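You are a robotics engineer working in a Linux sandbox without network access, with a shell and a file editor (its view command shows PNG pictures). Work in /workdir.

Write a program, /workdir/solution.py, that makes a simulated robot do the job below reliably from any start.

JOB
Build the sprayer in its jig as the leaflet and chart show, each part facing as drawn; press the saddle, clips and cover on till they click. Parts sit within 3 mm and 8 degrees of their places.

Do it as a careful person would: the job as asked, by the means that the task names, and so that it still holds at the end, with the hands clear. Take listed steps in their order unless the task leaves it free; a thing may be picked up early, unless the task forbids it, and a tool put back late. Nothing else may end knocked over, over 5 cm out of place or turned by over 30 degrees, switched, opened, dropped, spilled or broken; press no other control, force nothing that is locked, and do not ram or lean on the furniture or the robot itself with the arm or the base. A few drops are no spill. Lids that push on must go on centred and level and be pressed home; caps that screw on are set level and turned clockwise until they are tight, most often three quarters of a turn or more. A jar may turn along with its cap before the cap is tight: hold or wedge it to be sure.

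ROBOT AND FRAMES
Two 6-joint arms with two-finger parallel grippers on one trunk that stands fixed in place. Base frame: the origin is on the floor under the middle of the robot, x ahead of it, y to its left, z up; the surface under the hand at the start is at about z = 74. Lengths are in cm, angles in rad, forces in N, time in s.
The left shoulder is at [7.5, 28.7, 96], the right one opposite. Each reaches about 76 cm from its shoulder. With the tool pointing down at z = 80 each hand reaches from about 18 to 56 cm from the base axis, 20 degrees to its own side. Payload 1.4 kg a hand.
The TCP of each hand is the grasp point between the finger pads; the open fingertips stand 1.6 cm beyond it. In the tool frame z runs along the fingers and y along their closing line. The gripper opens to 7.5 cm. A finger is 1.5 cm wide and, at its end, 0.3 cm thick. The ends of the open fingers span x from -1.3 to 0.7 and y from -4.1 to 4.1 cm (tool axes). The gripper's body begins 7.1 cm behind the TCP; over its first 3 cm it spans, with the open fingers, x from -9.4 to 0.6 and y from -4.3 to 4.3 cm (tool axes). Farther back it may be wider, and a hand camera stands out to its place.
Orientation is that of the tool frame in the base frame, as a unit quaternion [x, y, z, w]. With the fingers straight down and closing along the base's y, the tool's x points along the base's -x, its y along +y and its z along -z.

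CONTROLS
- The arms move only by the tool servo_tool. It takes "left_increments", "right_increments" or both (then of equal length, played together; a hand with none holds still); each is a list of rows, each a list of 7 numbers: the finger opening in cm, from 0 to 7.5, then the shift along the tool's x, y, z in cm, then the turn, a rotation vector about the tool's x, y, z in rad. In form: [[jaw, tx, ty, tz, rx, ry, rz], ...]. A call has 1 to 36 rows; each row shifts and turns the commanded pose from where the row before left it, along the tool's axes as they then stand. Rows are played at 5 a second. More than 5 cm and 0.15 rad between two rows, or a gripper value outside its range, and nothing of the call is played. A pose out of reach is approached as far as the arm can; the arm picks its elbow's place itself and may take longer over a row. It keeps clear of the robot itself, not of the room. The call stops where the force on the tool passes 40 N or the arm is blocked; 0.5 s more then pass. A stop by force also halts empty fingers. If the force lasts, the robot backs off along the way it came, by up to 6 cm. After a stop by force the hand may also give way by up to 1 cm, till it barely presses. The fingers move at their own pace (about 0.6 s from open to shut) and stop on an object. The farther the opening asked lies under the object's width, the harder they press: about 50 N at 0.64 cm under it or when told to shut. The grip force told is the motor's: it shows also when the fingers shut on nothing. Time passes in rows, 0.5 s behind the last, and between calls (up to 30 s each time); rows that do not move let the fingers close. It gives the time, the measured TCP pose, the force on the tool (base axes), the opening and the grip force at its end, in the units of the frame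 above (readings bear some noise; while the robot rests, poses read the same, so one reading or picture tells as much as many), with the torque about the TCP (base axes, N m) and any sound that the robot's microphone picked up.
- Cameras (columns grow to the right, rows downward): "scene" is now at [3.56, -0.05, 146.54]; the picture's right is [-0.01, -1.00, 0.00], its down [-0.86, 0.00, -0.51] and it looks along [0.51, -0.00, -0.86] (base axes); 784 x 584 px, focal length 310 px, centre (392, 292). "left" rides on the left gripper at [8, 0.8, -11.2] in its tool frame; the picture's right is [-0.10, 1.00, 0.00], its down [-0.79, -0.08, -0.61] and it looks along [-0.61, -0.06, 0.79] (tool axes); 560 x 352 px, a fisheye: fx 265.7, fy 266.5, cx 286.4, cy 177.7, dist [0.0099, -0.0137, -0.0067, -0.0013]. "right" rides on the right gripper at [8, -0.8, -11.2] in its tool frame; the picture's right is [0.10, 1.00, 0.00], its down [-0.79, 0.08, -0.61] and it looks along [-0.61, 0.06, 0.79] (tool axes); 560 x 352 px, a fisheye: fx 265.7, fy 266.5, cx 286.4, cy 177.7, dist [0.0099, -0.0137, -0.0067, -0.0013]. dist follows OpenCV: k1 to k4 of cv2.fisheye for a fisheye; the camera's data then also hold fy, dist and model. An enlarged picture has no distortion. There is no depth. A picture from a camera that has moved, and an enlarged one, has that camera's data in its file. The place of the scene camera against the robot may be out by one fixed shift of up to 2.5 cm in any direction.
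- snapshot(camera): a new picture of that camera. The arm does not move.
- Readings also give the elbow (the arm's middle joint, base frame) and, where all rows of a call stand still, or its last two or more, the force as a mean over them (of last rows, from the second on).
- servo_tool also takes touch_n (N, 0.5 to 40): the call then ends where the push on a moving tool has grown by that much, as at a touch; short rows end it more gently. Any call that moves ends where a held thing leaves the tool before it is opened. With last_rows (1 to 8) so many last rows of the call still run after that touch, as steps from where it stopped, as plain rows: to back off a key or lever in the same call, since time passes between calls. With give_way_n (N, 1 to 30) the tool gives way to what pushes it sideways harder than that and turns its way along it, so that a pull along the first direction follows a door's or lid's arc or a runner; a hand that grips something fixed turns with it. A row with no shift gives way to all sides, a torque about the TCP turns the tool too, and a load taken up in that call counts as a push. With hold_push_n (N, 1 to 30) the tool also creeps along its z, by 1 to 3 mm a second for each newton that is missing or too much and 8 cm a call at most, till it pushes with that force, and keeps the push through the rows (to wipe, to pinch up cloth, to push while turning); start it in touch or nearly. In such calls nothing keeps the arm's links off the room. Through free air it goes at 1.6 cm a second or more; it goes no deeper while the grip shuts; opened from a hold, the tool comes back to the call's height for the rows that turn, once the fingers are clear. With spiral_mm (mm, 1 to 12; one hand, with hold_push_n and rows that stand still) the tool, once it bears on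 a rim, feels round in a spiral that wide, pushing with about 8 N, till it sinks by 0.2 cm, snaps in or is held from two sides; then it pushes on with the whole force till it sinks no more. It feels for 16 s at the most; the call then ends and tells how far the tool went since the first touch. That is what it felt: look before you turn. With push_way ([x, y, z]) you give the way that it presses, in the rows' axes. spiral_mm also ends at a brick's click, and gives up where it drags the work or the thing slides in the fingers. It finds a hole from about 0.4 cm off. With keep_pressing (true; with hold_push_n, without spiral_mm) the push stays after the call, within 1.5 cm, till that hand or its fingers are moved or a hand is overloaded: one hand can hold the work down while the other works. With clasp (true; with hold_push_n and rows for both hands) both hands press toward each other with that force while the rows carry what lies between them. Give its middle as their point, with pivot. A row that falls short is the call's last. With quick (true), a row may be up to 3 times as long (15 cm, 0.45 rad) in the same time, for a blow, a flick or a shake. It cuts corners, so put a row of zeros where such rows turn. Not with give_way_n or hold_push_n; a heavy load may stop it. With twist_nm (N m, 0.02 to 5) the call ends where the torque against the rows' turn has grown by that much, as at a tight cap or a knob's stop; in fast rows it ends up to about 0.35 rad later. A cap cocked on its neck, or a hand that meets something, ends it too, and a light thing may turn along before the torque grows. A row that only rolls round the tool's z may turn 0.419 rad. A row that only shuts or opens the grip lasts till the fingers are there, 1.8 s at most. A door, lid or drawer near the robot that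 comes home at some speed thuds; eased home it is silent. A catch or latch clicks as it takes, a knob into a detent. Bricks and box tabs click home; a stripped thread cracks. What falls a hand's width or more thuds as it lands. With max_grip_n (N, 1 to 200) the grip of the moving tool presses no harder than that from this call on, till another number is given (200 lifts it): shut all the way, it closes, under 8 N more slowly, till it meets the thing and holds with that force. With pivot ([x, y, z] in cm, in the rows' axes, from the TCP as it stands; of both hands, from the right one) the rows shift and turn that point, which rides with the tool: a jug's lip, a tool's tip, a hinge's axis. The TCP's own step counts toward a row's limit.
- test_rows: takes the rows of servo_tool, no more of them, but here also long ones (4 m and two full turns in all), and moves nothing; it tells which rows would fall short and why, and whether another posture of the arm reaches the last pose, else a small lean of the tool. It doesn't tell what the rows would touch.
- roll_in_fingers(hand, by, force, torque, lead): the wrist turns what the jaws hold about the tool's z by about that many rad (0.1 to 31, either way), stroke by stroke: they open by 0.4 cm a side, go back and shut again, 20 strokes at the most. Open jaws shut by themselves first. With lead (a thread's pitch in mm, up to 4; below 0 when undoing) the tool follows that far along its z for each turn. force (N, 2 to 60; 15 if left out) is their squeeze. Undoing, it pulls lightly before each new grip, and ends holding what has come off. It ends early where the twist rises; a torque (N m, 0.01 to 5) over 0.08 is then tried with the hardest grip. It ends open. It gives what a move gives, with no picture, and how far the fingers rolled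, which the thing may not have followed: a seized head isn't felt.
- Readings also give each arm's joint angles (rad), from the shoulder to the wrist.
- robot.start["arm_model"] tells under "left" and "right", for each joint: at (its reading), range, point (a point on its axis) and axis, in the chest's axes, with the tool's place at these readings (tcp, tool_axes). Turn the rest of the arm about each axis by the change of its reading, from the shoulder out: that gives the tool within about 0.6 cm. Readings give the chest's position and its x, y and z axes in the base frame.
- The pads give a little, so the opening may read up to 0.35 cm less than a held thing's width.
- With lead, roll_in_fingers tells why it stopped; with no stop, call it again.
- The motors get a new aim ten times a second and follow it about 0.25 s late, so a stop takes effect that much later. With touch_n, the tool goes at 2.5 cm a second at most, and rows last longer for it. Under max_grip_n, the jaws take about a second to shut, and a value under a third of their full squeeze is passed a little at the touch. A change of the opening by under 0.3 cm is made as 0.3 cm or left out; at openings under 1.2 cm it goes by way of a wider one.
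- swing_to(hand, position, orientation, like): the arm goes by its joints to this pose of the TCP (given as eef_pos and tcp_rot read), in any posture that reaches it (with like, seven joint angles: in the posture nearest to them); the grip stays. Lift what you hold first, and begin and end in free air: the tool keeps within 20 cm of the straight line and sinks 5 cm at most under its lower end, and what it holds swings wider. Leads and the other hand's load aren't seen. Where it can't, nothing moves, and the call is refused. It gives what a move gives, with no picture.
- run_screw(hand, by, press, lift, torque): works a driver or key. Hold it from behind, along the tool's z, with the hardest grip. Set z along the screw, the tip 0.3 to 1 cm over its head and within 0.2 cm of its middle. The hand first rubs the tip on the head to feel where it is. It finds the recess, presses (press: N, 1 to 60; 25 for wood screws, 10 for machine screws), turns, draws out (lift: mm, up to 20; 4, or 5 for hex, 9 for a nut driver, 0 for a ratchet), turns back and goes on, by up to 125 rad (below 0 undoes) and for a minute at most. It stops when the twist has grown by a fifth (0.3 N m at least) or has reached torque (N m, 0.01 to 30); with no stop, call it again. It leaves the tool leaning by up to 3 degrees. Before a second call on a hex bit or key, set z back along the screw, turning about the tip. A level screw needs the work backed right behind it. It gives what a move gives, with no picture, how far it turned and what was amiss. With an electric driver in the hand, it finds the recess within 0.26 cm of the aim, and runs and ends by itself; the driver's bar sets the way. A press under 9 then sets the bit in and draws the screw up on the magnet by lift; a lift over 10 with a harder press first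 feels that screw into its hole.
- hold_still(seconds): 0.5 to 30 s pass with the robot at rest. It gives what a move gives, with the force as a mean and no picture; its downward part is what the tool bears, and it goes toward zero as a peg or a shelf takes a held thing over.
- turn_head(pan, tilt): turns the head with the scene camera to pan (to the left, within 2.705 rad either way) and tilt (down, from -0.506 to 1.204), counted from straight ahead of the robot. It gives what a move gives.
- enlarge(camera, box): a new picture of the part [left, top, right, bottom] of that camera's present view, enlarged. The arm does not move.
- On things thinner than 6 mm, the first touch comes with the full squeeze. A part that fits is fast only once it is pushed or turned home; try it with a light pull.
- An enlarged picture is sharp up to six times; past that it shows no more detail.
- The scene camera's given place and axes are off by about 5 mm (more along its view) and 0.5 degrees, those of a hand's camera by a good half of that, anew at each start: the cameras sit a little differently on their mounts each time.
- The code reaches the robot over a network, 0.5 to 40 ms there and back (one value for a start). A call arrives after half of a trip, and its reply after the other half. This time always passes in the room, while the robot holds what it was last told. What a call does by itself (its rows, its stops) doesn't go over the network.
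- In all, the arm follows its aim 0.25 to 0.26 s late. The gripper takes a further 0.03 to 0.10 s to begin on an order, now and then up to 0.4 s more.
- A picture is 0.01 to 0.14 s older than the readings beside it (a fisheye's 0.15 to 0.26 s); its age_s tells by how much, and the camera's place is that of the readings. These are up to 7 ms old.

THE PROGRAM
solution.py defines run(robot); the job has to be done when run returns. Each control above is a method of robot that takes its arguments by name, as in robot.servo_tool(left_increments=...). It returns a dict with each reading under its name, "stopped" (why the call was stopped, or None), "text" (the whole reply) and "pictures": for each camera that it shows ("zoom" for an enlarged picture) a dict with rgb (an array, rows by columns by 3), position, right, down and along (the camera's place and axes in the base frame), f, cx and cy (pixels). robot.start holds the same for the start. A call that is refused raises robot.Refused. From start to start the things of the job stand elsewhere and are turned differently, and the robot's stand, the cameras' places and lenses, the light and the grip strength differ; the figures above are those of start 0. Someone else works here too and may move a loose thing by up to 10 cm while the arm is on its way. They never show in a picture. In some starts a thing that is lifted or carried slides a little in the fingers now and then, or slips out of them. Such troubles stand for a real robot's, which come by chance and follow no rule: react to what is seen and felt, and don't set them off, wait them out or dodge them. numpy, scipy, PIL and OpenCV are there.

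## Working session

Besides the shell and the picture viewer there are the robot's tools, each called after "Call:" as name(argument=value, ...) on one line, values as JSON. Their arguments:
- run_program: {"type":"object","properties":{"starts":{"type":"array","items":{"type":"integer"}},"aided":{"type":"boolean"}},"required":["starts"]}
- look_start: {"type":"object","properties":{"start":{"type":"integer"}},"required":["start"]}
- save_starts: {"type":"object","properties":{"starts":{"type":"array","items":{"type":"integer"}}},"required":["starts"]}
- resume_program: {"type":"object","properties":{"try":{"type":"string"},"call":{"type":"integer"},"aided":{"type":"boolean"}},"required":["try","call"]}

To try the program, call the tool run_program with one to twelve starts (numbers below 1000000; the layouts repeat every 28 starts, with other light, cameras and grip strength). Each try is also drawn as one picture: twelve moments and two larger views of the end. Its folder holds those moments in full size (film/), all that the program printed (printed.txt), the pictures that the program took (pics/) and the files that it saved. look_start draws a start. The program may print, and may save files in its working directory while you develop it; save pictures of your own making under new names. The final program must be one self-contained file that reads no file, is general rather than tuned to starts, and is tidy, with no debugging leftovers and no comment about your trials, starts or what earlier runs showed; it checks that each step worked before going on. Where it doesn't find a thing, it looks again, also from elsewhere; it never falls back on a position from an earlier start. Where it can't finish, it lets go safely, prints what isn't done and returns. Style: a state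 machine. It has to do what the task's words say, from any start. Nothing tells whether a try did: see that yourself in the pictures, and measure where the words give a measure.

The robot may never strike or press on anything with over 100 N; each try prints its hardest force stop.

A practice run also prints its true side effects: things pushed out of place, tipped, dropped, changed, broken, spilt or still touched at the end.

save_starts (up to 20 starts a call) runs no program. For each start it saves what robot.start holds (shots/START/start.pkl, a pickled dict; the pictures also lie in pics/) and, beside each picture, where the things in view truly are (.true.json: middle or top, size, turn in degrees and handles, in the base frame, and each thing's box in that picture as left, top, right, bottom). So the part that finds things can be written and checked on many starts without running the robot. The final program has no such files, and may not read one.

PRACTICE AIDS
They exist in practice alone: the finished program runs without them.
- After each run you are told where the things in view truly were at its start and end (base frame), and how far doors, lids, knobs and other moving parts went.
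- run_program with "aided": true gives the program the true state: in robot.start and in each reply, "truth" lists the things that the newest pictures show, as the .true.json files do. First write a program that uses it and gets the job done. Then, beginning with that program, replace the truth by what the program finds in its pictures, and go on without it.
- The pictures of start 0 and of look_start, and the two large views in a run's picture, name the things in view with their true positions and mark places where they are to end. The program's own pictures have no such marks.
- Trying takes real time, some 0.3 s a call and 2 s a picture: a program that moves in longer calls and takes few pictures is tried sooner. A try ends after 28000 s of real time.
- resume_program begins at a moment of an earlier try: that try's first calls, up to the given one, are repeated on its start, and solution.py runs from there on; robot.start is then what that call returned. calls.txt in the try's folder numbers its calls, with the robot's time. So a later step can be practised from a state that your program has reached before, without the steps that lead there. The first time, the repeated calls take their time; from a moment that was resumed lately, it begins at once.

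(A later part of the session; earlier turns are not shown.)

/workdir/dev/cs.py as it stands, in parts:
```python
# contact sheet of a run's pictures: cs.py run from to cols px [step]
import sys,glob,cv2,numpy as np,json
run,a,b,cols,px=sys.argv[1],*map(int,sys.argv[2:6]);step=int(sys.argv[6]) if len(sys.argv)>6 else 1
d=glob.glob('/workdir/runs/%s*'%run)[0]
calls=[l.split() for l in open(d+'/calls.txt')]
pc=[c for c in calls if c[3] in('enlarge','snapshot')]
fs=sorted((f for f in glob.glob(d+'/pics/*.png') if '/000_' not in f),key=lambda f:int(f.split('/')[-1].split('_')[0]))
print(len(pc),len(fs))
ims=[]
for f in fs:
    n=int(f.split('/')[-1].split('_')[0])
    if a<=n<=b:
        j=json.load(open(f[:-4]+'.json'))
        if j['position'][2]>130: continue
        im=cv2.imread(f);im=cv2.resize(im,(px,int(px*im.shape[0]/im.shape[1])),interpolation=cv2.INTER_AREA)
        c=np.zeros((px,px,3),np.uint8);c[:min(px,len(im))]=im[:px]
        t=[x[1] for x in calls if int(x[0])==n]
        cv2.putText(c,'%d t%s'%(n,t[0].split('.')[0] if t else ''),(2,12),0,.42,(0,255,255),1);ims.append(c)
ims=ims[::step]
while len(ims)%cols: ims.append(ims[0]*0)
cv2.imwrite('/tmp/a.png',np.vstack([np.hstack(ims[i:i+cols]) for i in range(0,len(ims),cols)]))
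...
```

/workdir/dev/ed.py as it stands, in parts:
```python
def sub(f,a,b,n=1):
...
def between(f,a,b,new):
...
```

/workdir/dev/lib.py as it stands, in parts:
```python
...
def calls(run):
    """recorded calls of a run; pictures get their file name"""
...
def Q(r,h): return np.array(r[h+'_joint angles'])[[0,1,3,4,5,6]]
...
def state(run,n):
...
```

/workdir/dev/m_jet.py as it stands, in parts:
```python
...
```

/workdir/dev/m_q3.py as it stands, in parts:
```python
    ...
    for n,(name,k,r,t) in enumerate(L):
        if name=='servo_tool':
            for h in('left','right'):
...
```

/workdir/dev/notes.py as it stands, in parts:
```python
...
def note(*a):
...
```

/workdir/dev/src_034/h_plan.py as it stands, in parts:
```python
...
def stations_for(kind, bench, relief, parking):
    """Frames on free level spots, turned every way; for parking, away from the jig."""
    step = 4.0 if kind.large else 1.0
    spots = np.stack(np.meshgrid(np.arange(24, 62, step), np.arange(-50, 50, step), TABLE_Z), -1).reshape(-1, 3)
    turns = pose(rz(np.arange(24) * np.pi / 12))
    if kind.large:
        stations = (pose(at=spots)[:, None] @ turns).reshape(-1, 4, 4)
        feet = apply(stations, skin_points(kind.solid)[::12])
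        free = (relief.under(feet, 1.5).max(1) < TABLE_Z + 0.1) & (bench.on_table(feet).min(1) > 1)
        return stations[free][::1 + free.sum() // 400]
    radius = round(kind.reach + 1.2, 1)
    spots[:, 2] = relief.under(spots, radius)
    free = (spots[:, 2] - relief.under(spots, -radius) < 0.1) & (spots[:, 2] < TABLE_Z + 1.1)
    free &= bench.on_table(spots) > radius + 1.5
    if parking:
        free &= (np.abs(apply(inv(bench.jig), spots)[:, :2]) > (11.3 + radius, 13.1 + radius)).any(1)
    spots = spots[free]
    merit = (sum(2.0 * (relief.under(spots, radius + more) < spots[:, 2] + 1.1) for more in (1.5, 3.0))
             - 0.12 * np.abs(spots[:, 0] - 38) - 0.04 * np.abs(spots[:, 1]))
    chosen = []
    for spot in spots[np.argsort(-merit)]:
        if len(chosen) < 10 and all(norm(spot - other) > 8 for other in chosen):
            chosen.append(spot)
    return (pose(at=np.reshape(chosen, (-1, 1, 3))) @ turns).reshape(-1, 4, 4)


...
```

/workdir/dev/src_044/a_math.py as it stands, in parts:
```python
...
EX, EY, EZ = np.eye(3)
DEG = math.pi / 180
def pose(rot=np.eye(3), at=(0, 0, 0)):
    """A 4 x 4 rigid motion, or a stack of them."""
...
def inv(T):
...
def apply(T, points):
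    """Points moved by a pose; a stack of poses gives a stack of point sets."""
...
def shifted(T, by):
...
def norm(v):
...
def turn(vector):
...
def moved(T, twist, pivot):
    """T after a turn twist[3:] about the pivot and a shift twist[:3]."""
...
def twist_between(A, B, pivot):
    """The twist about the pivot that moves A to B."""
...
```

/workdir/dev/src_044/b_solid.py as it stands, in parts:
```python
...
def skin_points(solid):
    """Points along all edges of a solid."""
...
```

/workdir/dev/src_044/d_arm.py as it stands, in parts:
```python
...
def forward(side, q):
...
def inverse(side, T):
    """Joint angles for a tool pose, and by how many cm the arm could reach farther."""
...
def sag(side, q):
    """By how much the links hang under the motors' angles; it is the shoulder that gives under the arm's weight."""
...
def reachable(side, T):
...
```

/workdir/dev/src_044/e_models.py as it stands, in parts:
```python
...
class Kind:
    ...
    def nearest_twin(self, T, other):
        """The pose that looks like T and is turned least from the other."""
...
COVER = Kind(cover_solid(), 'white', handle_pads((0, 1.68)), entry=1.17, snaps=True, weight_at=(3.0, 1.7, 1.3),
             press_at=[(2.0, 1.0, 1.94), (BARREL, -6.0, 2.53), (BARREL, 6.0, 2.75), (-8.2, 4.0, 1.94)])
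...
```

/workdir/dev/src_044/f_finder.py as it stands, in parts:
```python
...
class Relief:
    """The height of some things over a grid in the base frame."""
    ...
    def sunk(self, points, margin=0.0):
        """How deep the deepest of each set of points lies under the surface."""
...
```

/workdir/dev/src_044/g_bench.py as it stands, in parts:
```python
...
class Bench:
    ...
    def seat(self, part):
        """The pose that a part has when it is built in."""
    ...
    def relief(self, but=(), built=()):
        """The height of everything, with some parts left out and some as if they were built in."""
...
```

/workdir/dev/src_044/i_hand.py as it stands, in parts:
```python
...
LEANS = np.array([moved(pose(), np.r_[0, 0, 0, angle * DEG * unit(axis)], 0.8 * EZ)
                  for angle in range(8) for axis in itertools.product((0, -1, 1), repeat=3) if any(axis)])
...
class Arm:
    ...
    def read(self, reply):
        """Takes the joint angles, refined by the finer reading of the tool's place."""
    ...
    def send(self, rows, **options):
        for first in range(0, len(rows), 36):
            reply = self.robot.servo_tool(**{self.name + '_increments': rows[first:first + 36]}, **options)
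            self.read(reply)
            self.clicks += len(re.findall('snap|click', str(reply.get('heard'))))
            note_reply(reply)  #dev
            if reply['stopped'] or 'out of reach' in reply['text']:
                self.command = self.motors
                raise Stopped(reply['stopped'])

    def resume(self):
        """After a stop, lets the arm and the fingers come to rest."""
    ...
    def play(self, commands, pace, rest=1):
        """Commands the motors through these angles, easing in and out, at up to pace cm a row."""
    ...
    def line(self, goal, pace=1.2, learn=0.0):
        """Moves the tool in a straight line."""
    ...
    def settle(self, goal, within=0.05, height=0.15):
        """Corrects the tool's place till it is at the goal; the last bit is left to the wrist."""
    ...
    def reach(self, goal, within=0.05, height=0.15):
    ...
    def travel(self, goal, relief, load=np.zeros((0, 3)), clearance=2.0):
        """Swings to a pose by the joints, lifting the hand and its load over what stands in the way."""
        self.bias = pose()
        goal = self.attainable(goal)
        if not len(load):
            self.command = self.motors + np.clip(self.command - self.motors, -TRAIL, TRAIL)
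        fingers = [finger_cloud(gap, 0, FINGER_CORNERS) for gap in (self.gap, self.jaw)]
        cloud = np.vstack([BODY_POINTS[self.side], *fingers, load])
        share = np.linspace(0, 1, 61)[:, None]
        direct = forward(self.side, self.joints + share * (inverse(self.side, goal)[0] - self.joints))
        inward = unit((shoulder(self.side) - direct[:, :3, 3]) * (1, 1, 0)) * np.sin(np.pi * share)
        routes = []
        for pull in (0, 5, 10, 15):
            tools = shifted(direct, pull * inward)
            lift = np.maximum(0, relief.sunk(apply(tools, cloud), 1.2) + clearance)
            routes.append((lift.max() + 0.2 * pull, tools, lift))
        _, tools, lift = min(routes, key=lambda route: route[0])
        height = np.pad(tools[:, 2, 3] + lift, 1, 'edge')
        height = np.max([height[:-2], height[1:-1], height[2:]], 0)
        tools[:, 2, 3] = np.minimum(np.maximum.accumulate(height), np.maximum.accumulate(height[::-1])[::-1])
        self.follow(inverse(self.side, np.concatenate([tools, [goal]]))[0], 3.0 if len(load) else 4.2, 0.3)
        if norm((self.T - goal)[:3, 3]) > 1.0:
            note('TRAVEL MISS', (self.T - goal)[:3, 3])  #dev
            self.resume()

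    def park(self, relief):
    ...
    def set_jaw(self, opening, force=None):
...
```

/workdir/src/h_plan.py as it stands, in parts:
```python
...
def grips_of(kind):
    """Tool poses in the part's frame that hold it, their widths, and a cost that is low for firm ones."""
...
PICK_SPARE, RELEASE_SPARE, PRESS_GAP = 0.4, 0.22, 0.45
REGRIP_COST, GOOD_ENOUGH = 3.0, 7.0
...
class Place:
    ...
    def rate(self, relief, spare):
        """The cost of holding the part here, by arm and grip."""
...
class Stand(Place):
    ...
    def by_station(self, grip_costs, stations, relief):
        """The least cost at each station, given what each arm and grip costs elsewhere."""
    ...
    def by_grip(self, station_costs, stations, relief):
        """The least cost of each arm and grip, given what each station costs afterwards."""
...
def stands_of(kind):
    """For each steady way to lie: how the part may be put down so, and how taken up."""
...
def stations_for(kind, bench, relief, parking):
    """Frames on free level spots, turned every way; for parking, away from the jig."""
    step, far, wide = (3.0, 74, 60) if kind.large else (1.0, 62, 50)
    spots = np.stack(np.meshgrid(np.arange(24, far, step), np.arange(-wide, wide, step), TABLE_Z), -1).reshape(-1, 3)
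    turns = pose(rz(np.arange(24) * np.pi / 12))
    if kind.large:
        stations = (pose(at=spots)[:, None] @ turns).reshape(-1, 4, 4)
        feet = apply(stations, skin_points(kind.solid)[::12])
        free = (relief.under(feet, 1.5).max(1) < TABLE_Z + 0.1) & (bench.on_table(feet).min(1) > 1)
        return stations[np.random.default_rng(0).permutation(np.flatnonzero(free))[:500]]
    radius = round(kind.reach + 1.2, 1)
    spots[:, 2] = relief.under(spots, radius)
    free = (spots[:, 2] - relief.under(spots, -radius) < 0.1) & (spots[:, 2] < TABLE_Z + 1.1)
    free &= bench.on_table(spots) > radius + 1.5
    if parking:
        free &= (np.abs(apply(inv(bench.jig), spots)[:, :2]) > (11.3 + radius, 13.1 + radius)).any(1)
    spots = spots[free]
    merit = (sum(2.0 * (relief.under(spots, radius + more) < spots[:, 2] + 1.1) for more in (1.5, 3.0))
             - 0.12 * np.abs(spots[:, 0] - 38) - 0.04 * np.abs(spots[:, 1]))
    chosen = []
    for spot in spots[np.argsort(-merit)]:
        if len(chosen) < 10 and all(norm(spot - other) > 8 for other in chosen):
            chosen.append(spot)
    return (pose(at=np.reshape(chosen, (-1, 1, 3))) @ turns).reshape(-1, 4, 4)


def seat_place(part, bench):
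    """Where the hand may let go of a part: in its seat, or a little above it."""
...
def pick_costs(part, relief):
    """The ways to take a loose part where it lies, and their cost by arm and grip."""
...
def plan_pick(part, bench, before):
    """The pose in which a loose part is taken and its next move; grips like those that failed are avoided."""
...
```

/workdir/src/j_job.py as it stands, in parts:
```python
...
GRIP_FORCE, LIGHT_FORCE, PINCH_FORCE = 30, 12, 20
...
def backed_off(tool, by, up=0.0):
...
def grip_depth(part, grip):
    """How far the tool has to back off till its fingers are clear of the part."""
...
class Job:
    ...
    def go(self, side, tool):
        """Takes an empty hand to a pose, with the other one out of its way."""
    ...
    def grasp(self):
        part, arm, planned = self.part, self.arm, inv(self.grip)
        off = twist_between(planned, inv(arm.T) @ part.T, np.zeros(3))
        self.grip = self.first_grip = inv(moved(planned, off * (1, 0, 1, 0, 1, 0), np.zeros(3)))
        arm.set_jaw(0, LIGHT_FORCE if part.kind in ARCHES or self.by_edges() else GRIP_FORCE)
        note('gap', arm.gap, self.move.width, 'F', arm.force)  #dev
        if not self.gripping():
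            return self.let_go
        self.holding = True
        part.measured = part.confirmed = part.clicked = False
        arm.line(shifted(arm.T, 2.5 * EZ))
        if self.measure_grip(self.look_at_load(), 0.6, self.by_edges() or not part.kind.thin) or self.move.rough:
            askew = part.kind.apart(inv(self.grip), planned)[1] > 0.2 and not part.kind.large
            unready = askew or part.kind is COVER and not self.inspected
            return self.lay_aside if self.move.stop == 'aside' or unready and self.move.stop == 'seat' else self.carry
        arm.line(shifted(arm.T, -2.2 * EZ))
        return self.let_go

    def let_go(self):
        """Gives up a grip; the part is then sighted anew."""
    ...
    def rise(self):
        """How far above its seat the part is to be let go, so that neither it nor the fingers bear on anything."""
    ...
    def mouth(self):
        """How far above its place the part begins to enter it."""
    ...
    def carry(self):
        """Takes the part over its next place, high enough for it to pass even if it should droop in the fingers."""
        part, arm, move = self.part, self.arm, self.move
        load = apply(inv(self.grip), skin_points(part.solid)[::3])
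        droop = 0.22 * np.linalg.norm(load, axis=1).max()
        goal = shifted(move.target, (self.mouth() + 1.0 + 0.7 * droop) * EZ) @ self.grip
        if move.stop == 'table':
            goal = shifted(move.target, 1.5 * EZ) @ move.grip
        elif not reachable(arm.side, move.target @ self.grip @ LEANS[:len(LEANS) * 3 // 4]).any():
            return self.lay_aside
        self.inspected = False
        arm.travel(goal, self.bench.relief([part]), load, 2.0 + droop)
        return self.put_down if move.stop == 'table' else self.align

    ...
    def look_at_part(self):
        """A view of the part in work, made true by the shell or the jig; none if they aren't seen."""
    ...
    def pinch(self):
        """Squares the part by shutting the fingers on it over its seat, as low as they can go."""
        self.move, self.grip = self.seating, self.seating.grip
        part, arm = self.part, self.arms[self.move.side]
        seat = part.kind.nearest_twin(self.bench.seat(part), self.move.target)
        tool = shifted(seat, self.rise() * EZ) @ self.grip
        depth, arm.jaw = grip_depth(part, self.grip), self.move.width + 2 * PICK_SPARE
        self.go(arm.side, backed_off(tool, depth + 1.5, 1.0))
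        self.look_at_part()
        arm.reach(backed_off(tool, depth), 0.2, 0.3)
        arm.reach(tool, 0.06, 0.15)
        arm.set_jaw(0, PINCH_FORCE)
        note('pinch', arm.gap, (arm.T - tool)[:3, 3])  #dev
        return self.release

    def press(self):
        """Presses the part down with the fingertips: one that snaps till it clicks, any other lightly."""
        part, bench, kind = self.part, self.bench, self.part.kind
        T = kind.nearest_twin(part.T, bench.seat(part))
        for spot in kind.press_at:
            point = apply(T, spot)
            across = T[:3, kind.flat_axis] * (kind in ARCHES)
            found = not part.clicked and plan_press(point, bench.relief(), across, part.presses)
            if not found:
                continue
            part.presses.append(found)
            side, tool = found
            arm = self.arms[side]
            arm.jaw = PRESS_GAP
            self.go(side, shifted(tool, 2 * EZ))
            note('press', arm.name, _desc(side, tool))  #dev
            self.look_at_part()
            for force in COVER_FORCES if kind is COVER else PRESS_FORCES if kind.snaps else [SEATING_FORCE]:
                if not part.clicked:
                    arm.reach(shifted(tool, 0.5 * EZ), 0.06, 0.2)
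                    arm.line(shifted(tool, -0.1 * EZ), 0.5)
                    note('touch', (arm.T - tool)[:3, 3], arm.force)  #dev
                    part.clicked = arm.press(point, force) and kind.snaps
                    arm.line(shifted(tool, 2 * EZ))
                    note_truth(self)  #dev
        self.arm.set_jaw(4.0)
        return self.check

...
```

```bash
cd /workdir/dev; cat > t_124.py <<'EOF'
from lib import *
L=calls('046_start124')
j=state('046_start124',958);a=j.arm;b=j.bench;p=j.part
T=forward(1,a.command);load=apply(inv(j.grip),skin_points(p.solid)[::3]);rel=b.relief([p])
print('seat',b.seat(p)[:3,3],'entry',p.kind.entry,'motor',b.parts[2].T[:3,3])
for r in L[959][1]['left_increments']:
    T=T@pose(turn(np.array(r[4:])),r[1:4]);q,s=inverse(1,T);C=forward(1,q+sag(1,q)+a.offsets)
    print(C[:3,3].round(2),q.round(2),'low',apply(C,load)[:,2].min().round(2),'sunk',rel.sunk(apply(C,load),1.2).round(2))
EOF
python3 t_124.py; grep -n "class Relief" -A50 ../src/b_solid.py
```

```text
seat [59.561 14.457 78.6  ] entry 0.41 motor [59.561 14.456 78.   ]
[35.93 22.28 78.65] [ 0.63  0.85  1.71  0.89  2.07 -0.85] low 76.86 sunk -2.86
[36.55 21.85 80.05] [ 0.61  0.81  1.67  0.95  2.02 -0.87] low 78.19 sunk -4.19
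[37.41 21.18 80.75] [ 0.58  0.8   1.6   1.    1.94 -0.9 ] low 78.76 sunk -4.76
[38.61 20.29 80.5 ] [ 0.54  0.83  1.51  1.03  1.84 -0.94] low 78.37 sunk -4.37
[40.08 19.32 80.54] [ 0.5   0.85  1.42  1.06  1.73 -0.98] low 78.3 sunk -3.3
[41.18 18.65 81.66] [ 0.47  0.84  1.34  1.11  1.66 -1.01] low 79.38 sunk -4.38
[42.26 18.06 83.61] [ 0.44  0.83  1.26  1.17  1.6  -1.03] low 81.29 sunk -3.8
[43.84 17.26 83.84] [ 0.41  0.87  1.15  1.21  1.5  -1.07] low 81.44 sunk -2.51
[45.72 16.46 84.32] [ 0.37  0.91  1.04  1.24  1.39 -1.11] low 81.89 sunk -2.5
[47.68 15.8  84.32] [ 0.33  0.96  0.94  1.24  1.29 -1.15] low 81.89 sunk -2.5
[49.75 15.27 84.26] [ 0.29  1.    0.85  1.24  1.18 -1.19] low 81.89 sunk -2.5
[51.85 14.91 84.17] [ 0.25  1.05  0.77  1.23  1.08 -1.23] low 81.91 sunk -2.51
[53.87 14.77 83.91] [ 0.21  1.11  0.7   1.21  0.98 -1.27] low 81.79 sunk -2.53
[55.85 14.84 83.75] [ 0.17  1.16  0.63  1.18  0.87 -1.31] low 81.81 sunk -2.58
[57.73 15.13 83.64] [ 0.13  1.2   0.58  1.15  0.77 -1.35] low 81.92 sunk -2.57
[59.49 15.65 83.41] [ 0.09  1.25  0.54  1.1   0.66 -1.39] low 81.88 sunk -2.56
[59.61 15.75 81.76] [ 0.08  1.26  0.59  1.04  0.65 -1.4 ] low 80.24 sunk -0.9
[59.5  15.76 80.88] [ 0.08  1.26  0.62  1.01  0.65 -1.4 ] low 79.37 sunk -0.05
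[59.5  15.76 80.88] [ 0.08  1.26  0.62  1.01  0.65 -1.4 ] low 79.37 sunk -0.05
```

```bash
cd /workdir/dev; cat > t_124b.py <<'EOF'
from lib import *
L=calls('046_start124')
T=None
for n,(name,k,r,t) in enumerate(L):
    if n==0: T=forward(1,Q(r,'left'));continue
    if name=='servo_tool' and 'left_increments' in k:
        for x in k['left_increments']: T=T@pose(turn(np.array(x[4:])),x[1:4])
        q=Q(r,'left');M=forward(1,q)
        if r['stopped'] or 'out of reach' in r['text']: T=M;print(n,'reset',r['text'][-150:].replace('\n',' ') if not r['stopped'] else '')
        elif n>900 and n<968: print(n,len(k['left_increments']),'meas-cmd',(M-T)[:3,3].round(2),(q-inverse(1,T)[0]).round(3),r['left_contact_force'])
EOF
python3 t_124b.py | tail -48
```

```text
902 2 meas-cmd [0.34 0.31 0.18] [-0.011 -0.001 -0.006  0.002 -0.01  -0.016] [0.1, -0.9, -0.2]
903 2 meas-cmd [0.42 0.2  0.27] [-0.011 -0.001 -0.006 -0.004 -0.013 -0.014] [-0.7, 0.1, 0.4]
904 2 meas-cmd [0.33 0.15 0.21] [-0.012 -0.003 -0.006  0.003 -0.021 -0.01 ] [-0.3, 0.3, -0.3]
905 2 meas-cmd [0.33 0.28 0.16] [-0.012 -0.001 -0.006  0.003 -0.013 -0.014] [0.4, 0.6, -0.4]
906 2 meas-cmd [0.4  0.23 0.24] [-0.012 -0.001 -0.006 -0.001 -0.012 -0.008] [-0.5, 0.4, 0.5]
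907 5 meas-cmd [0.27 0.32 0.34] [-0.014 -0.008  0.003 -0.007 -0.016 -0.008] [-1.4, 1.2, 0.3]
908 2 meas-cmd [0.4  0.31 0.27] [-0.013 -0.003 -0.007  0.002 -0.012 -0.014] [-0.8, 2.0, 1.4]
909 5 meas-cmd [0.47 0.16 0.41] [-0.014 -0.006 -0.007 -0.001 -0.019 -0.006] [-0.3, 0.8, 1.3]
911 1 meas-cmd [0.43 0.13 0.33] [-0.013 -0.004 -0.007 -0.001 -0.019 -0.009] [-1.3, -0.1, 0.8]
912 3 meas-cmd [0.41 0.06 0.24] [-0.011  0.    -0.005 -0.01  -0.018 -0.012] [-0.1, -0.5, -0.1]
913 7 meas-cmd [ 0.25  0.23 -0.18] [-0.01   0.01  -0.    -0.016 -0.011 -0.016] [0.6, 0.0, -1.2]
914 5 meas-cmd [ 0.36  0.16 -0.03] [-0.012  0.007 -0.007 -0.005 -0.014 -0.012] [0.4, -0.1, -0.6]
917 19 meas-cmd [0.22 0.02 0.31] [ 0.001 -0.003 -0.01   0.003  0.005 -0.008] [-1.9, -0.7, 0.2]
920 9 meas-cmd [0.44 0.41 0.25] [-0.012  0.003 -0.015  0.004 -0.001 -0.01 ] [2.9, -2.3, 0.0]
923 5 meas-cmd [0.44 0.21 0.44] [-0.008  0.005 -0.026  0.016 -0.002 -0.007] [-0.8, 0.6, 0.7]
924 2 meas-cmd [0.32 0.2  0.19] [-0.004  0.007 -0.02   0.011  0.006 -0.007] [-1.1, -0.4, 0.3]
925 2 meas-cmd [0.23 0.06 0.1 ] [-0.004  0.007 -0.017  0.008 -0.003 -0.01 ] [-1.8, 0.7, 0.0]
926 2 meas-cmd [ 0.09  0.06 -0.12] [-0.004  0.005 -0.004 -0.002 -0.006 -0.006] [2.2, -0.3, 0.2]
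927 2 meas-cmd [0.15 0.04 0.08] [-0.004  0.007 -0.016  0.009 -0.006 -0.012] [-5.0, 1.9, -0.4]
928 2 meas-cmd [0.29 0.13 0.13] [-0.006  0.007 -0.018  0.007 -0.004 -0.014] [-2.1, 0.6, -0.4]
929 5 meas-cmd [0.21 0.34 0.31] [-0.007  0.008 -0.027  0.026  0.004 -0.013] [0.6, -0.7, 2.6]
930 6 meas-cmd [ 3.01 -0.77  5.05] [-0.007 -0.077 -0.068  0.02  -0.001 -0.013] [0.9, 0.1, 16.0]
931 8 meas-cmd [0.19 0.14 0.3 ] [-0.003  0.003 -0.017  0.015  0.004 -0.007] [-0.2, 1.0, 0.1]
932 6 meas-cmd [ 0.15 -0.17 -0.31] [ 0.     0.014 -0.012 -0.001 -0.005 -0.005] [-4.5, 3.3, -1.2]
933 3 meas-cmd [0.3  0.08 0.01] [-0.005  0.012 -0.021  0.008 -0.002 -0.01 ] [-0.1, 0.1, -0.1]
936 33 meas-cmd [ 0.3   0.43 -0.21] [-0.011  0.013 -0.015  0.009 -0.001 -0.005] [4.6, -3.2, -0.8]
939 11 meas-cmd [0.35 0.15 0.1 ] [-0.009 -0.011  0.008 -0.016  0.001 -0.017] [-0.6, 0.5, -0.6]
941 7 meas-cmd [0.37 0.02 0.23] [-0.006 -0.002 -0.011  0.007  0.001 -0.012] [-0.6, 0.5, -0.2]
943 31 meas-cmd [ 0.33  0.16 -0.07] [-0.     0.017 -0.028  0.02   0.006 -0.014] [0.9, 0.8, -0.3]
945 30 meas-cmd [0.14 0.26 0.14] [-0.008 -0.014  0.014 -0.014  0.001 -0.006] [0.9, 1.0, 0.8]
947 7 meas-cmd [ 0.39 -0.12  0.35] [-0.004 -0.007 -0.01   0.006 -0.    -0.01 ] [-0.1, 0.3, 0.1]
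949 2 meas-cmd [ 0.03  0.14 -0.18] [-0.004  0.006 -0.001 -0.001 -0.    -0.01 ] [0.6, -1.7, -0.2]
950 8 meas-cmd [ 0.28 -0.01  0.25] [-0.005 -0.007 -0.004  0.002 -0.001 -0.008] [0.4, -0.9, 1.7]
951 2 meas-cmd [0.24 0.04 0.3 ] [-0.005 -0.005 -0.007  0.01   0.    -0.011] [-1.3, -0.6, 1.8]
952 2 meas-cmd [0.32 0.15 0.42] [-0.005 -0.005 -0.007  0.012  0.01  -0.011] [0.0, -2.0, 1.7]
953 2 meas-cmd [0.27 0.19 0.46] [-0.005 -0.005 -0.007  0.015  0.011 -0.011] [-0.2, 0.4, 1.4]
954 2 meas-cmd [0.22 0.24 0.5 ] [-0.005 -0.005 -0.007  0.019  0.011 -0.011] [-0.3, -1.2, 2.3]
955 2 meas-cmd [0.17 0.29 0.54] [-0.005 -0.005 -0.007  0.023  0.012 -0.011] [-0.2, -0.4, 2.1]
956 3 meas-cmd [0.17 0.32 0.52] [-0.006 -0.003 -0.009  0.025  0.012 -0.011] [-0.8, -0.6, 2.1]
957 6 meas-cmd [ 0.44  0.1  -0.14] [-0.006  0.008 -0.008 -0.008  0.01  -0.013] [0.2, -0.3, -0.6]
959 19 meas-cmd [-1.83 -0.01 -1.3 ] [-0.001  0.035 -0.027  0.095 -0.017 -0.005] [-8.4, 0.7, 1.0]
960 4 meas-cmd [-1.83 -0.01 -1.3 ] [-0.001  0.035 -0.027  0.095 -0.017 -0.003] [-4.9, 0.3, -0.3]
963 6 meas-cmd [ 0.52 -0.06  1.43] [-0.009  0.001 -0.036  0.011 -0.04  -0.023] [-27.6, 0.4, 3.1]
964 reset 
965 4 meas-cmd [ 0.56 -0.05  0.6 ] [ 0.    -0.003 -0.009 -0.017  0.     0.   ] [9.8, 0.0, -0.3]
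966 5 meas-cmd [0.27 0.09 1.27] [-0.001 -0.027  0.009 -0.005  0.006  0.   ] [4.3, 0.5, 0.6]
967 6 meas-cmd [0.25 0.08 0.72] [-0.    -0.014 -0.    -0.002  0.007  0.003] [4.0, -0.1, -0.6]
```

```bash
cd /workdir/dev; cat > t_132.py <<'EOF'
from lib import *
import lib
j=state('046_start132',1254);b=j.bench;p=b.parts[-1]
orig=np.random.default_rng
class R:
    def __init__(s,k,n): s.k=k;s.n=n
    def permutation(s,x):
        R.count=len(x);return orig(s.k).permutation(x)
for k in range(16):
    np.random.default_rng=lambda _:R(k,0)
    t=time.time();src,m=plan_pick(p,b,());print(k,R.count,m and round(m.cost,1),round(time.time()-t,1),end='; ')
EOF
python3 t_132.py
```

```text
0 635 27.4 0.9; 1 635 27.4 0.4; 2 635 27.8 0.3; 3 635 None 0.4; 4 635 27.4 0.3; 5 635 27.4 0.3; 6 635 None 0.5; 7 635 None 0.4; 8 635 None 0.4; 9 635 27.8 0.3; 10 635 27.4 0.3; 11 635 28.9 0.4; 12 635 27.6 0.4; 13 635 None 0.4; 14 635 None 0.4; 15 635 None 0.3; 
```

```bash
cd /workdir/dev; python3 cs.py 045_start127 330 640 10 128; python3 m_jet.py 042 046 | cut -c1-250 | head -60
```

```text
330 330
100
042_112 |R w1.6 t22 az88 r0 seat rise 0.19 [-0.33 0.10 0.32] (2,-0)
042_113 |R w1.9 t30 az1 r0 seat rise 0.34 [0.02 -0.04 0.39] (8,-0)
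042_114 |R w1.9 t38 az1 r0 seat rise 0.58 [0.18 0.04 0.56] (4,3)
042_115 |L w1.9 t53 az1 r0 seat rise 0.44 [0.01 0.03 0.53] (10,5) |pinch (3,6) |pinch (9,3)
042_116 |L w1.9 t53 az-1 r0 seat rise 0.70 [0.02 0.37 0.07] (24,-11) |pinch (20,-12) |pinch (23,-14) |pinch (23,-12) |L w1.9 t56 az-5 r25 aside |let_go (19,-17) |L w1.9 t55 az3 r21 aside |let_go (22,-20)
042_117 |R w1.6 t22 az91 r0 seat rise 0.10 [-0.10 -0.02 0.16] (10,-2)
042_118 |L w1.6 t40 az-70 r15 seat rise 0.50 [-0.01 0.02 0.59] (3,2)
042_119 |R w1.9 t30 az-1 r0 seat rise 0.41 [0.05 0.02 0.45] (8,-0)
042_120 |L w1.9 t38 az-2 r0 seat rise 0.35 [-0.04 -0.00 0.39] (4,0)
042_121 |L w1.9 t53 az0 r0 seat rise 0.56 [-0.07 0.21 0.45] (20,-12) |pinch (21,-9) |pinch (14,-7) |pinch (13,-6) |L w1.9 t57 az-4 r15 aside |let_go (6,-4)
042_122 |R w1.6 t22 az90 r0 seat rise 0.05 [0.004 -0.017 0.077] (3,-0)
042_123 |R w1.9 t45 az-1 r0 seat rise 0.78 [0.08 -0.11 0.80] (8,0)
043_116 |pinch (14,-10) |pinch (14,-10) |pinch (13,-9) |L w1.9 t50 az-1 r13 aside |let_go (8,-3)
044_116 |pinch (8,-8) |pinch (11,-5) |pinch (10,0)
046_124 |R w1.9 t38 az1 r0 seat rise 0.20 [-0.05 -0.04 0.20] (7,-1)
046_132 |R w1.9 t53 az-3 r0 seat rise 0.42 [-0.07 0.01 0.49] (8,-1)
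```

View /tmp/a.png

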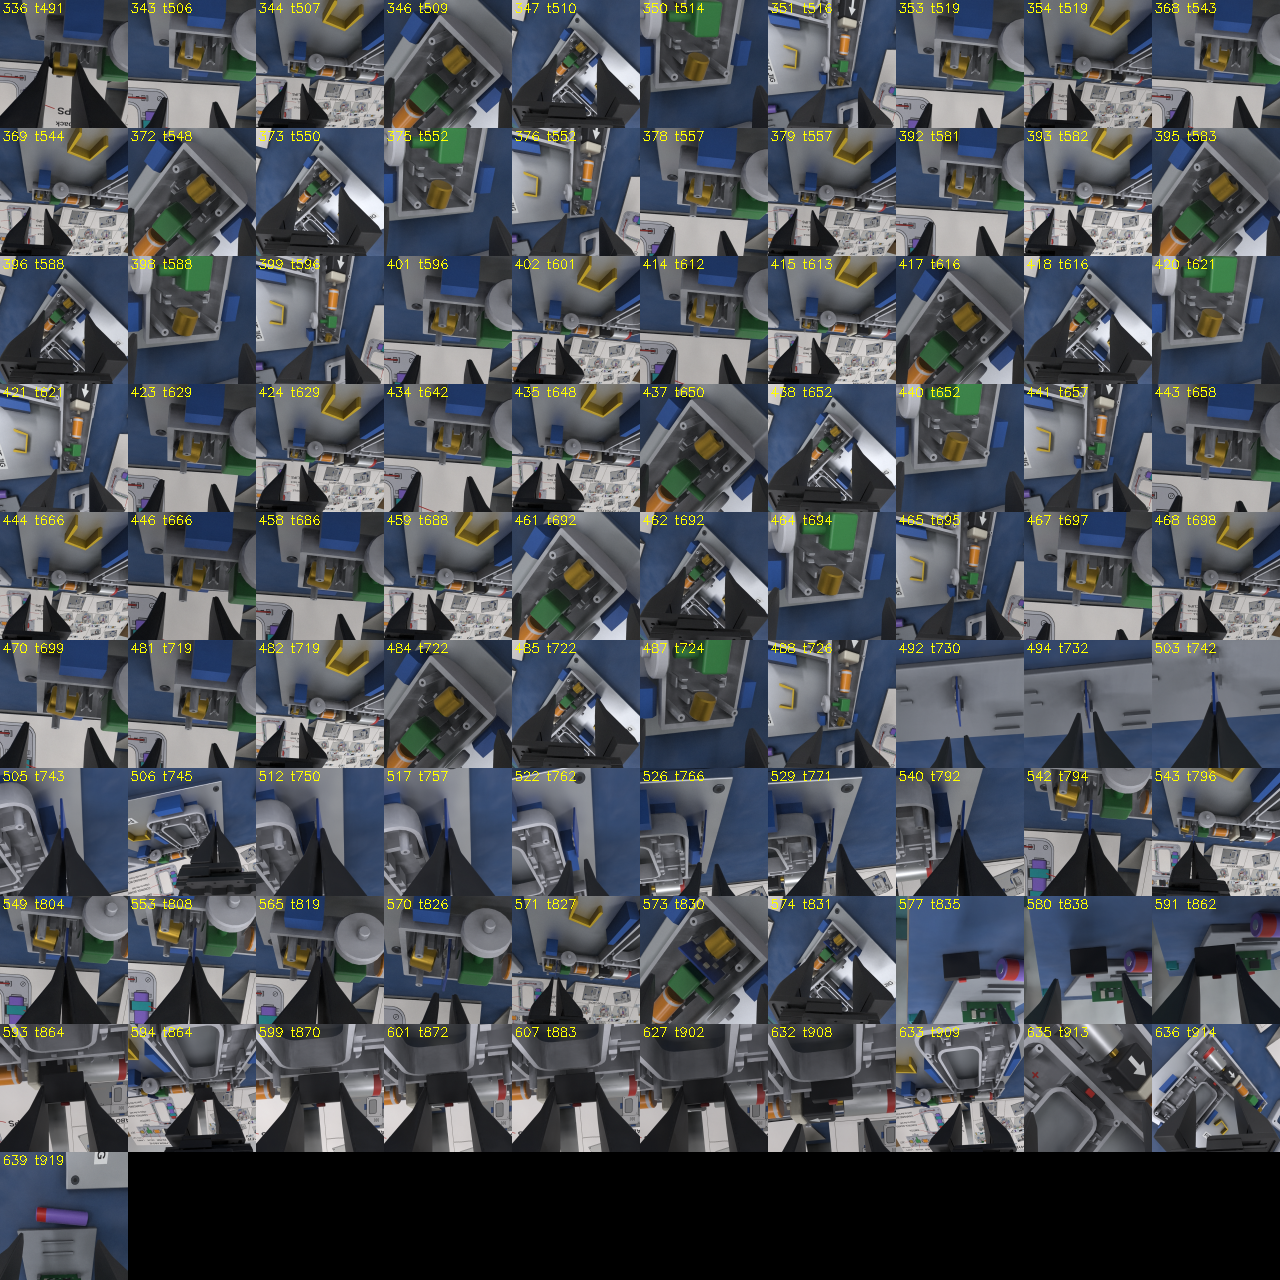

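```bash
cd /workdir/dev; cp -r ../src src_046; python3 - <<'EOF'
from ed import *
sub('h',"    step, far, wide = (3.0, 74, 60) if kind.large else (1.0, 62, 50)","    step, far, wide = (2.5, 74, 60) if kind.large else (1.0, 62, 50)")
sub('h',"        return stations[np.random.default_rng(0).permutation(np.flatnonzero(free))[:500]]","        return stations[free]")
sub('i','''        if norm((self.T - goal)[:3, 3]) > 1.0:
            note('TRAVEL MISS', (self.T - goal)[:3, 3])  #dev
            self.resume()
''','''        miss = (self.T - goal)[:3, 3]
        if len(load) and norm(miss[:2]) > 1.0:
            retreat = inverse(self.side, shifted(goal, np.array([(0, 0, 0), (*miss[:2], 0.5), (*miss[:2], 2.5)])))[0]
            self.play(self.command + retreat[1:] - retreat[0], 1.2, 0)
        if norm(miss) > 1.0:
            note('TRAVEL MISS', miss)  #dev
            self.resume()
''')
sub('i','''        """Swings to a pose by the joints, lifting the hand and its load over what stands in the way."""''','''        """Swings to a pose by the joints, lifting the hand and its load over what stands in the way.

        A load that is held back on the way is drawn back and lifted free.
        """''')
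sub('j','''        goal = shifted(move.target, (self.mouth() + 1.0 + 0.7 * droop) * EZ) @ self.grip
        if move.stop == 'table':
            goal = shifted(move.target, 1.5 * EZ) @ move.grip
        elif not reachable(arm.side, move.target @ self.grip @ LEANS[:len(LEANS) * 3 // 4]).any():
            return self.lay_aside
        self.inspected = False
        arm.travel(goal, self.bench.relief([part]), load, 2.0 + droop)
''','''        goal, relief = shifted(move.target, (self.mouth() + 1.0 + 0.7 * droop) * EZ) @ self.grip, self.bench.relief([part])
        if move.stop == 'table':
            goal = shifted(move.target, 1.5 * EZ) @ move.grip
        elif not reachable(arm.side, move.target @ self.grip @ LEANS[:len(LEANS) * 3 // 4]).any():
            return self.lay_aside
        elif move.stop == 'seat':
            goal = shifted(goal, max(0, relief.sunk(apply(goal, load), 1.5) + 1.2) * EZ)
        self.inspected = False
        arm.travel(goal, relief, load, 2.0 + droop)
''')
sub('j','''                return self.lay_aside
            arm.settle(goal, 0.05, 0.3)
''','''                return self.lay_aside
            if norm(error[:2]) > 0.6 and error[2] < -0.5:
                arm.line(shifted(goal, -error[2] * EZ))
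            arm.settle(goal, 0.05, 0.3)
''')
between('j','''        """Squares the part by shutting the fingers on it''','''    def press(self):''','''        """Squares the jet: the fingers shut on it, as low as they can go, and turn it back in its seat."""
        self.move, self.grip = self.seating, self.seating.grip
        part, arm = self.part, self.arms[self.move.side]
        seat = part.kind.nearest_twin(self.bench.seat(part), self.move.target)
        skew = np.r_[np.zeros(5), np.cross(seat[:3, 1], part.T[:3, 1])[2]]
        tool = moved(shifted(seat, self.rise() * EZ) @ self.grip, 0.5 * skew, seat[:3, 3])
        depth, arm.jaw = grip_depth(part, self.grip), self.move.width + 2 * PICK_SPARE
        self.go(arm.side, backed_off(tool, depth + 1.5, 1.0))
        self.look_at_part()
        arm.reach(backed_off(tool, depth), 0.2, 0.3)
        arm.reach(tool, 0.06, 0.15)
        arm.set_jaw(0, PINCH_FORCE)
        note('pinch', arm.gap, (arm.T - tool)[:3, 3], 'skew', skew[5] / DEG)  #dev
        squared = moved(arm.T, -skew, seat[:3, 3])
        arm.reach(squared, 0.08, 0.25)
        note('  turned', twist_between(arm.T, squared, seat[:3, 3]) / (1, 1, 1, DEG, DEG, DEG))  #dev
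        return self.release

''')
EOF
grep -n "def pinch" -A24 ../src/j_job.py | head -30; cat ed.py; grep -n "def shifted" -A8 ../src/a_math.py; grep -n "^JET = " -A6 ../src/e_models.py; cat mk.sh; grep -n "drill\|'stop'\|patch" notes.py rec.py | head
```

```text
621:    def pinch(self):
622-        """Squares the jet: the fingers shut on it, as low as they can go, and turn it back in its seat."""
623-        self.move, self.grip = self.seating, self.seating.grip
624-        part, arm = self.part, self.arms[self.move.side]
625-        seat = part.kind.nearest_twin(self.bench.seat(part), self.move.target)
626-        skew = np.r_[np.zeros(5), np.cross(seat[:3, 1], part.T[:3, 1])[2]]
627-        tool = moved(shifted(seat, self.rise() * EZ) @ self.grip, 0.5 * skew, seat[:3, 3])
628-        depth, arm.jaw = grip_depth(part, self.grip), self.move.width + 2 * PICK_SPARE
629-        self.go(arm.side, backed_off(tool, depth + 1.5, 1.0))
630-        self.look_at_part()
631-        arm.reach(backed_off(tool, depth), 0.2, 0.3)
632-        arm.reach(tool, 0.06, 0.15)
633-        arm.set_jaw(0, PINCH_FORCE)
634-        note('pinch', arm.gap, (arm.T - tool)[:3, 3], 'skew', skew[5] / DEG)  #dev
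635-        squared = moved(arm.T, -skew, seat[:3, 3])
636-        arm.reach(squared, 0.08, 0.25)
637-        note('  turned', twist_between(arm.T, squared, seat[:3, 3]) / (1, 1, 1, DEG, DEG, DEG))  #dev
638-        return self.release
639-
640-    def press(self):
641-        """Presses the part down with the fingertips: one that snaps till it clicks, any other lightly."""
642-        part, bench, kind = self.part, self.bench, self.part.kind
643-        T = kind.nearest_twin(part.T, bench.seat(part))
644-        for spot in kind.press_at:
645-            point = apply(T, spot)
def sub(f,a,b,n=1):
    f='/workdir/'+(f if '/' in f else 'src/'+[x for x in __import__('os').listdir('/workdir/src') if x.startswith(f+'_')][0])
    s=open(f).read(); assert s.count(a)>=1,(f,a); assert n==0 or s.count(a)==1,('many',f,a); open(f,'w').write(s.replace(a,b))
def between(f,a,b,new):
    f='/workdir/'+(f if '/' in f else 'src/'+[x for x in __import__('os').listdir('/workdir/src') if x.startswith(f+'_')][0])
    s=open(f).read(); i=s.index(a); j=s.index(b,i) if b else len(s); open(f,'w').write(s[:i]+new+s[j:])
47:def shifted(T, by):
48-    return pose(T[..., :3, :3], T[..., :3, 3] + by)
49-
50-
51-def norm(v):
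52-    return float(np.linalg.norm(v))
53-
54-
55-def unit(v):
285:JET = Kind([rod(0.8, 1, -0.8, 0.8, 'brass', bevel=0.11), prism(circle(0.79), 1, -0.805, 0.805, 'olive', sharp=False),
286-            Piece(ring(circle(0.42, sides=16), 1, -0.8), ring(circle(0.2, sides=16), 1, -1.1), 'black')],
287-           'brass', [pad(0, 0.8, square(0.75, 0)), Pad(1, (-1.1, 0.8), [square(0.2, 0.2)])], entry=0.36, round_axis=1)
288-LAMP = Kind([box((-1.7, 1.7), (-0.08, 0.08), (-1.6, 1.6), 'navy')]
289-            + [box(about(0.8 * math.cos(a), 0.18), (-0.28, -0.08), about(1.09 * math.sin(a), 0.18), 'cream', bevel=0.02)
290-               for a in np.arange(6) * np.pi / 3],
291-            'navy', [pad(1, 0.08, square(1.7, 1.6)), pad(0, 1.7, square(0, 1.6))], entry=1.5, twin_axis=1, solid_pieces=1)
#!/bin/bash
# dev build; usage: mk.sh '{"stop":...}'
cd /workdir
echo "${1:-{\}}" > dev/opt.json
rm -f dev/halt
( echo "import os; os.environ['OMP_NUM_THREADS']=os.environ['OPENBLAS_NUM_THREADS']='1'"; cat src/[a-z]_*.py dev/rec.py dev/notes.py ) > solution.py
python3 -c "import ast;ast.parse(open('solution.py').read())" && true
notes.py:31:    stop = _OPT.get('stop')
notes.py:43:            if _OPT.get('drill'): _drill(job)
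notes.py:52:            exec(_OPT.get('patch', ''), dict(globals(), job=job))
notes.py:116:def _drill(job):
notes.py:120:    def patched(arm, rows, **k):
notes.py:127:            raise Stopped('drill')
notes.py:132:                if not any(w in p.name for w in _OPT['drill']) and not p.built:
notes.py:137:    Arm.send, Job.choose = patched, skipping
```

```bash
cd /workdir/dev; sed -n 22,60p notes.py; cat > t_raise.py <<'EOF'
from lib import *
import re,collections,resource
R=collections.defaultdict(list)
for run in ('042_start112','042_start115','042_start117','042_start123','046_start124','046_start132'):
    lines=open(f'/workdir/runs/{run}/log.txt').read().split('\n')
    for l in lines:
        m=re.match(r'(\d+) t=\d+ real=\d+ carry (.*)',l)
        if m:
            fs=sorted(glob.glob(f'/workdir/runs/{run}/states/*.pkl'))
            j=state(run,int(m[1]));p=j.part
            if j.move.stop!='seat':continue
            load=apply(inv(j.grip),skin_points(p.solid)[::3]);droop=.22*np.linalg.norm(load,axis=1).max()
            goal=shifted(j.move.target,(j.mouth()+1+.7*droop)*EZ)@j.grip
            R[p.name].append(round(float(j.bench.relief([p]).sunk(apply(goal,load),1.5))+1.2,1))
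        m=re.match(r'(\d+) t=\d+ real=\d+ plan (lower shell|vented cover)',l)
        if m:
            j=state(run,int(m[1]));p=j.part;t=time.time()
            n=len(stations_for(p.kind,j.bench,j.bench.relief([p]),False));mv=plan_pick(p,j.bench,())[1]
            print(run[9:],p.name[:6],n,mv and (mv.stop,round(float(mv.cost),1)),round(time.time()-t,1),end='; ')
print()
for k,v in R.items():print(k,v)
print(resource.getrusage(0).ru_maxrss/1e3)
EOF
timeout 280 python3 t_raise.py
```

```text
    r = job.robot; _NOW[0] = state.__name__
    with open('log.txt', 'a') as f:
        print('%d t=%.0f real=%.0f %s %s' % (r.n, r.t, _tm.time() - _T0, state.__name__, job.part.name if job.part else ''), file=f)
    _os.makedirs('states', exist_ok=True)
    b = _io.BytesIO(); p = _P(b); p.names = _named()
    p.names.update({id(k.solid): n + '.solid' for n, k in globals().items() if isinstance(k, Kind)})
    p.dump((job, state.__name__, {h: {k: v for k, v in q.items()} for h, q in r.start['pictures'].items() if h != 'scene'} if 0 else None))
    name = 'states/%05d.pkl' % r.n
    if not _os.path.exists(name): open(name, 'wb').write(zlib.compress(b.getvalue(), 1))
    stop = _OPT.get('stop')
    if stop and state.__name__ == 'choose' and any(p.built and p.name == stop for p in job.bench.parts): raise SystemExit
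    if _os.path.exists('/workdir/dev/halt'): raise SystemExit
def load_state(path, robot):
    import zlib
    u = _U(_io.BytesIO(zlib.decompress(open(path, 'rb').read()))); u.robot = robot
    u.persistent_load = lambda k: robot if k == 'robot' else eval(k, globals())
    return u.load()
def resumed(robot):
    try:
        if robot.start['t'] == 0:
            job = Job(robot)
            if _OPT.get('drill'): _drill(job)
            job.run(job.set_up)
        else:
            run, n = _OPT['resume']; robot.n = n
            job, state, _ = load_state('/workdir/runs/%s/states/%05d.pkl' % (run, n), robot)
            _arm = globals()['Arm']; globals()['Arm'] = lambda *a: None
            fresh = Job(robot); globals()['Arm'] = _arm
            for o, new in [(job, fresh), (job.bench, Bench())] + [(p, Part(p.name, p.kind)) for p in job.bench.parts]:
                for k, v in vars(new).items(): vars(o).setdefault(k, v)
            exec(_OPT.get('patch', ''), dict(globals(), job=job))
            if _OPT.get('x'): exec(open('/workdir/dev/' + _OPT['x']).read(), dict(globals(), job=job))
            job.run(getattr(job, _OPT.get('state') or state))
    except SystemExit:
        print('halted')
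    print('calls', robot.n, 'sim', robot.t, 'real', round(_tm.time() - _T0))
    return True
def _draw(view, things):
    im = np.clip((view.raw * np.float32(view.gain) / 255) ** .8 * 255, 0, 255).astype(np.uint8)Traceback (most recent call last):
  File "/workdir/dev/t_raise.py", line 18, in <module>
    n=len(stations_for(p.kind,j.bench,j.bench.relief([p]),False));mv=plan_pick(p,j.bench,())[1]
                       ^^^^^^
AttributeError: 'NoneType' object has no attribute 'kind'
```

```bash
cd /workdir/dev; sed -i 's/j=state(run,int(m\[1\]));p=j.part;t=time.time()/j=state(run,int(m[1]));p=[q for q in j.bench.parts if q.name==m[2]][0];t=time.time()/; s/j=state(run,int(m\[1\]));p=j.part$/j=state(run,int(m[1]));p=j.part/' t_raise.py; sed -i 's/            n=len(stations_for/            if p.T is None: continue\n            n=len(stations_for/' t_raise.py; timeout 280 python3 t_raise.py; head -3 ../runs/044_start116/log.txt; tail -2 ../runs/044_start116/log.txt
```

```text
112 lower  463 ('seat', 7.5) 1.8; 112 vented 675 ('seat', 2.2) 0.8; 115 lower  122 ('seat', 7.6) 1.3; 115 vented 1191 ('seat', 2.1) 0.5; 117 lower  155 ('seat', 7.8) 1.2; 117 vented 942 ('seat', 1.9) 0.5; 123 lower  295 ('seat', 8.8) 1.2; 123 vented 573 ('seat', 4.1) 0.4; 124 lower  71 ('seat', 8.0) 1.2; 132 lower  94 ('seat', 7.8) 1.3; 132 vented 872 None 0.8; 132 vented 872 ('table', 17.6) 0.7; 132 vented 872 ('seat', 6.1) 0.4; 
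lower shell [-2.3, -2.2, -2.2, -3.1, -2.3, -2.2]
water pump [0.7, 0.7, 0.7, 0.8, 0.8, 0.8, 0.7]
pump motor [1.2, 1.2, 1.2, 1.4, 1.2, 1.2]
inlet valve [0.5, 0.4, 0.4, 0.5, 0.5, 0.5, 0.5]
inline filter [1.4, 1.4, 1.5, 1.6, 1.5, 1.5, 1.5]
brass jet [1.0, 0.9, 1.0, 0.9, 0.9, 0.9]
lamp board [0.9, 1.0, 0.8, 0.9, 0.9, 0.9, 0.9, 0.9]
trigger switch [0.8, 0.8, 0.7, 0.8, 0.8, 0.9]
battery cell [1.0, 1.0, 0.9, 1.0, 0.9, 0.8]
charging board [0.6, 0.6, 0.6, 0.6, 0.6, 0.6]
control board [0.2, 0.4, 0.2, 0.2, 0.3, 0.1, 0.1, 0.1]
far cell clip [0.6, 0.7, 0.8, 0.7, 0.6, 0.6]
near cell clip [0.7, 0.6, 0.7, 0.6, 0.7, 0.6, 0.6]
motor saddle [0.5, 1.0, 1.1, 1.0, 0.8, 0.7, 0.7, 0.6]
vented cover [-1.8, -1.8, -1.9, -2.1, -2.0]
625.764
325 t=511 real=1 mend brass jet
325 t=511 real=1 pinch brass jet
    329 base 0.70 [0.14 -0.00 0.20] [-0.00 0.30 -0.30] n724 s0.0%
397 t=637 real=161 accept brass jet
397 t=637 real=162 choose brass jet
```

```bash
cd /workdir/dev; cat > t_132.py <<'EOF'
from lib import *
import lib
j=state('046_start132',1254);b=j.bench;p=b.parts[-1];kind=COVER;grips=grips_of(kind)
now=b.relief([p]);src,start=pick_costs(p,now)
print('cover',p.T[:2,3],math.degrees(math.atan2(p.T[1,0],p.T[0,0])),'boards',{k:v[:2,3] for k,v in b.boards.items()})
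st=stations_for(kind,b,now,False)
yaw=np.degrees(np.arctan2(st[:,1,0],st[:,0,0])).round()
onward=seat_place(p,b).rate(now,RELEASE_SPARE)
for it in range(3):
    onward=onward+grips.cost+REGRIP_COST
    ahead=[(put,take,take.by_station(onward,st,now)) for put,take in stands_of(kind)]
    for put,take,rest in ahead:
        tot=put.by_station(start,st,now)
        print(it,'leave',np.isfinite(rest).sum(),sorted(set(yaw[np.isfinite(rest)&(st[:,1,3]<0)].astype(int).tolist())),'arrive',np.isfinite(tot).sum(),sorted(set(yaw[np.isfinite(tot)].astype(int).tolist())),'both',np.isfinite(tot+rest).sum())
    onward=np.min([put.by_grip(rest,st,now) for put,_,rest in ahead],0)
r=st[:,1,3]<0
import collections
print(sorted(collections.Counter(yaw[r].astype(int).tolist()).items()))
print(st[r][:,:2,3].min(0),st[r][:,:2,3].max(0))
h=np.clip((now.height-74)*30,0,255).astype(np.uint8);cv2.imwrite('/tmp/a.png',cv2.resize(h[::-1,::-1],(900,int(900*h.shape[0]/h.shape[1]))))
print(Relief.LOW,Relief.CELL,h.shape)
EOF
python3 t_132.py
```

```text
cover [ 71.009 -25.868] -172.6319557034249 boards {1: array([50.357, 35.736]), -1: array([ 49.058, -25.916])}
0 leave 460 [-105, -90, -75, -60, -45, -30, -15, 0, 15, 30, 45, 60] arrive 120 [-165, -150, 105, 120, 135, 150, 165, 180] both 0
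1 leave 254 [] arrive 120 [-165, -150, 105, 120, 135, 150, 165, 180] both 0
2 leave 254 [] arrive 120 [-165, -150, 105, 120, 135, 150, 165, 180] both 0
[(-165, 18), (-150, 9), (-135, 3), (-120, 6), (-105, 28), (-90, 40), (-75, 30), (-60, 28), (-45, 26), (-30, 24), (-15, 21), (0, 30), (15, 18), (30, 18), (45, 21), (60, 18), (75, 15), (90, 20), (105, 14), (120, 8), (135, 11), (150, 17), (165, 25), (180, 27)]
[ 56.5 -50. ] [ 71.5 -20. ]
[ 10. -80.] 0.1 (850, 1600)
```

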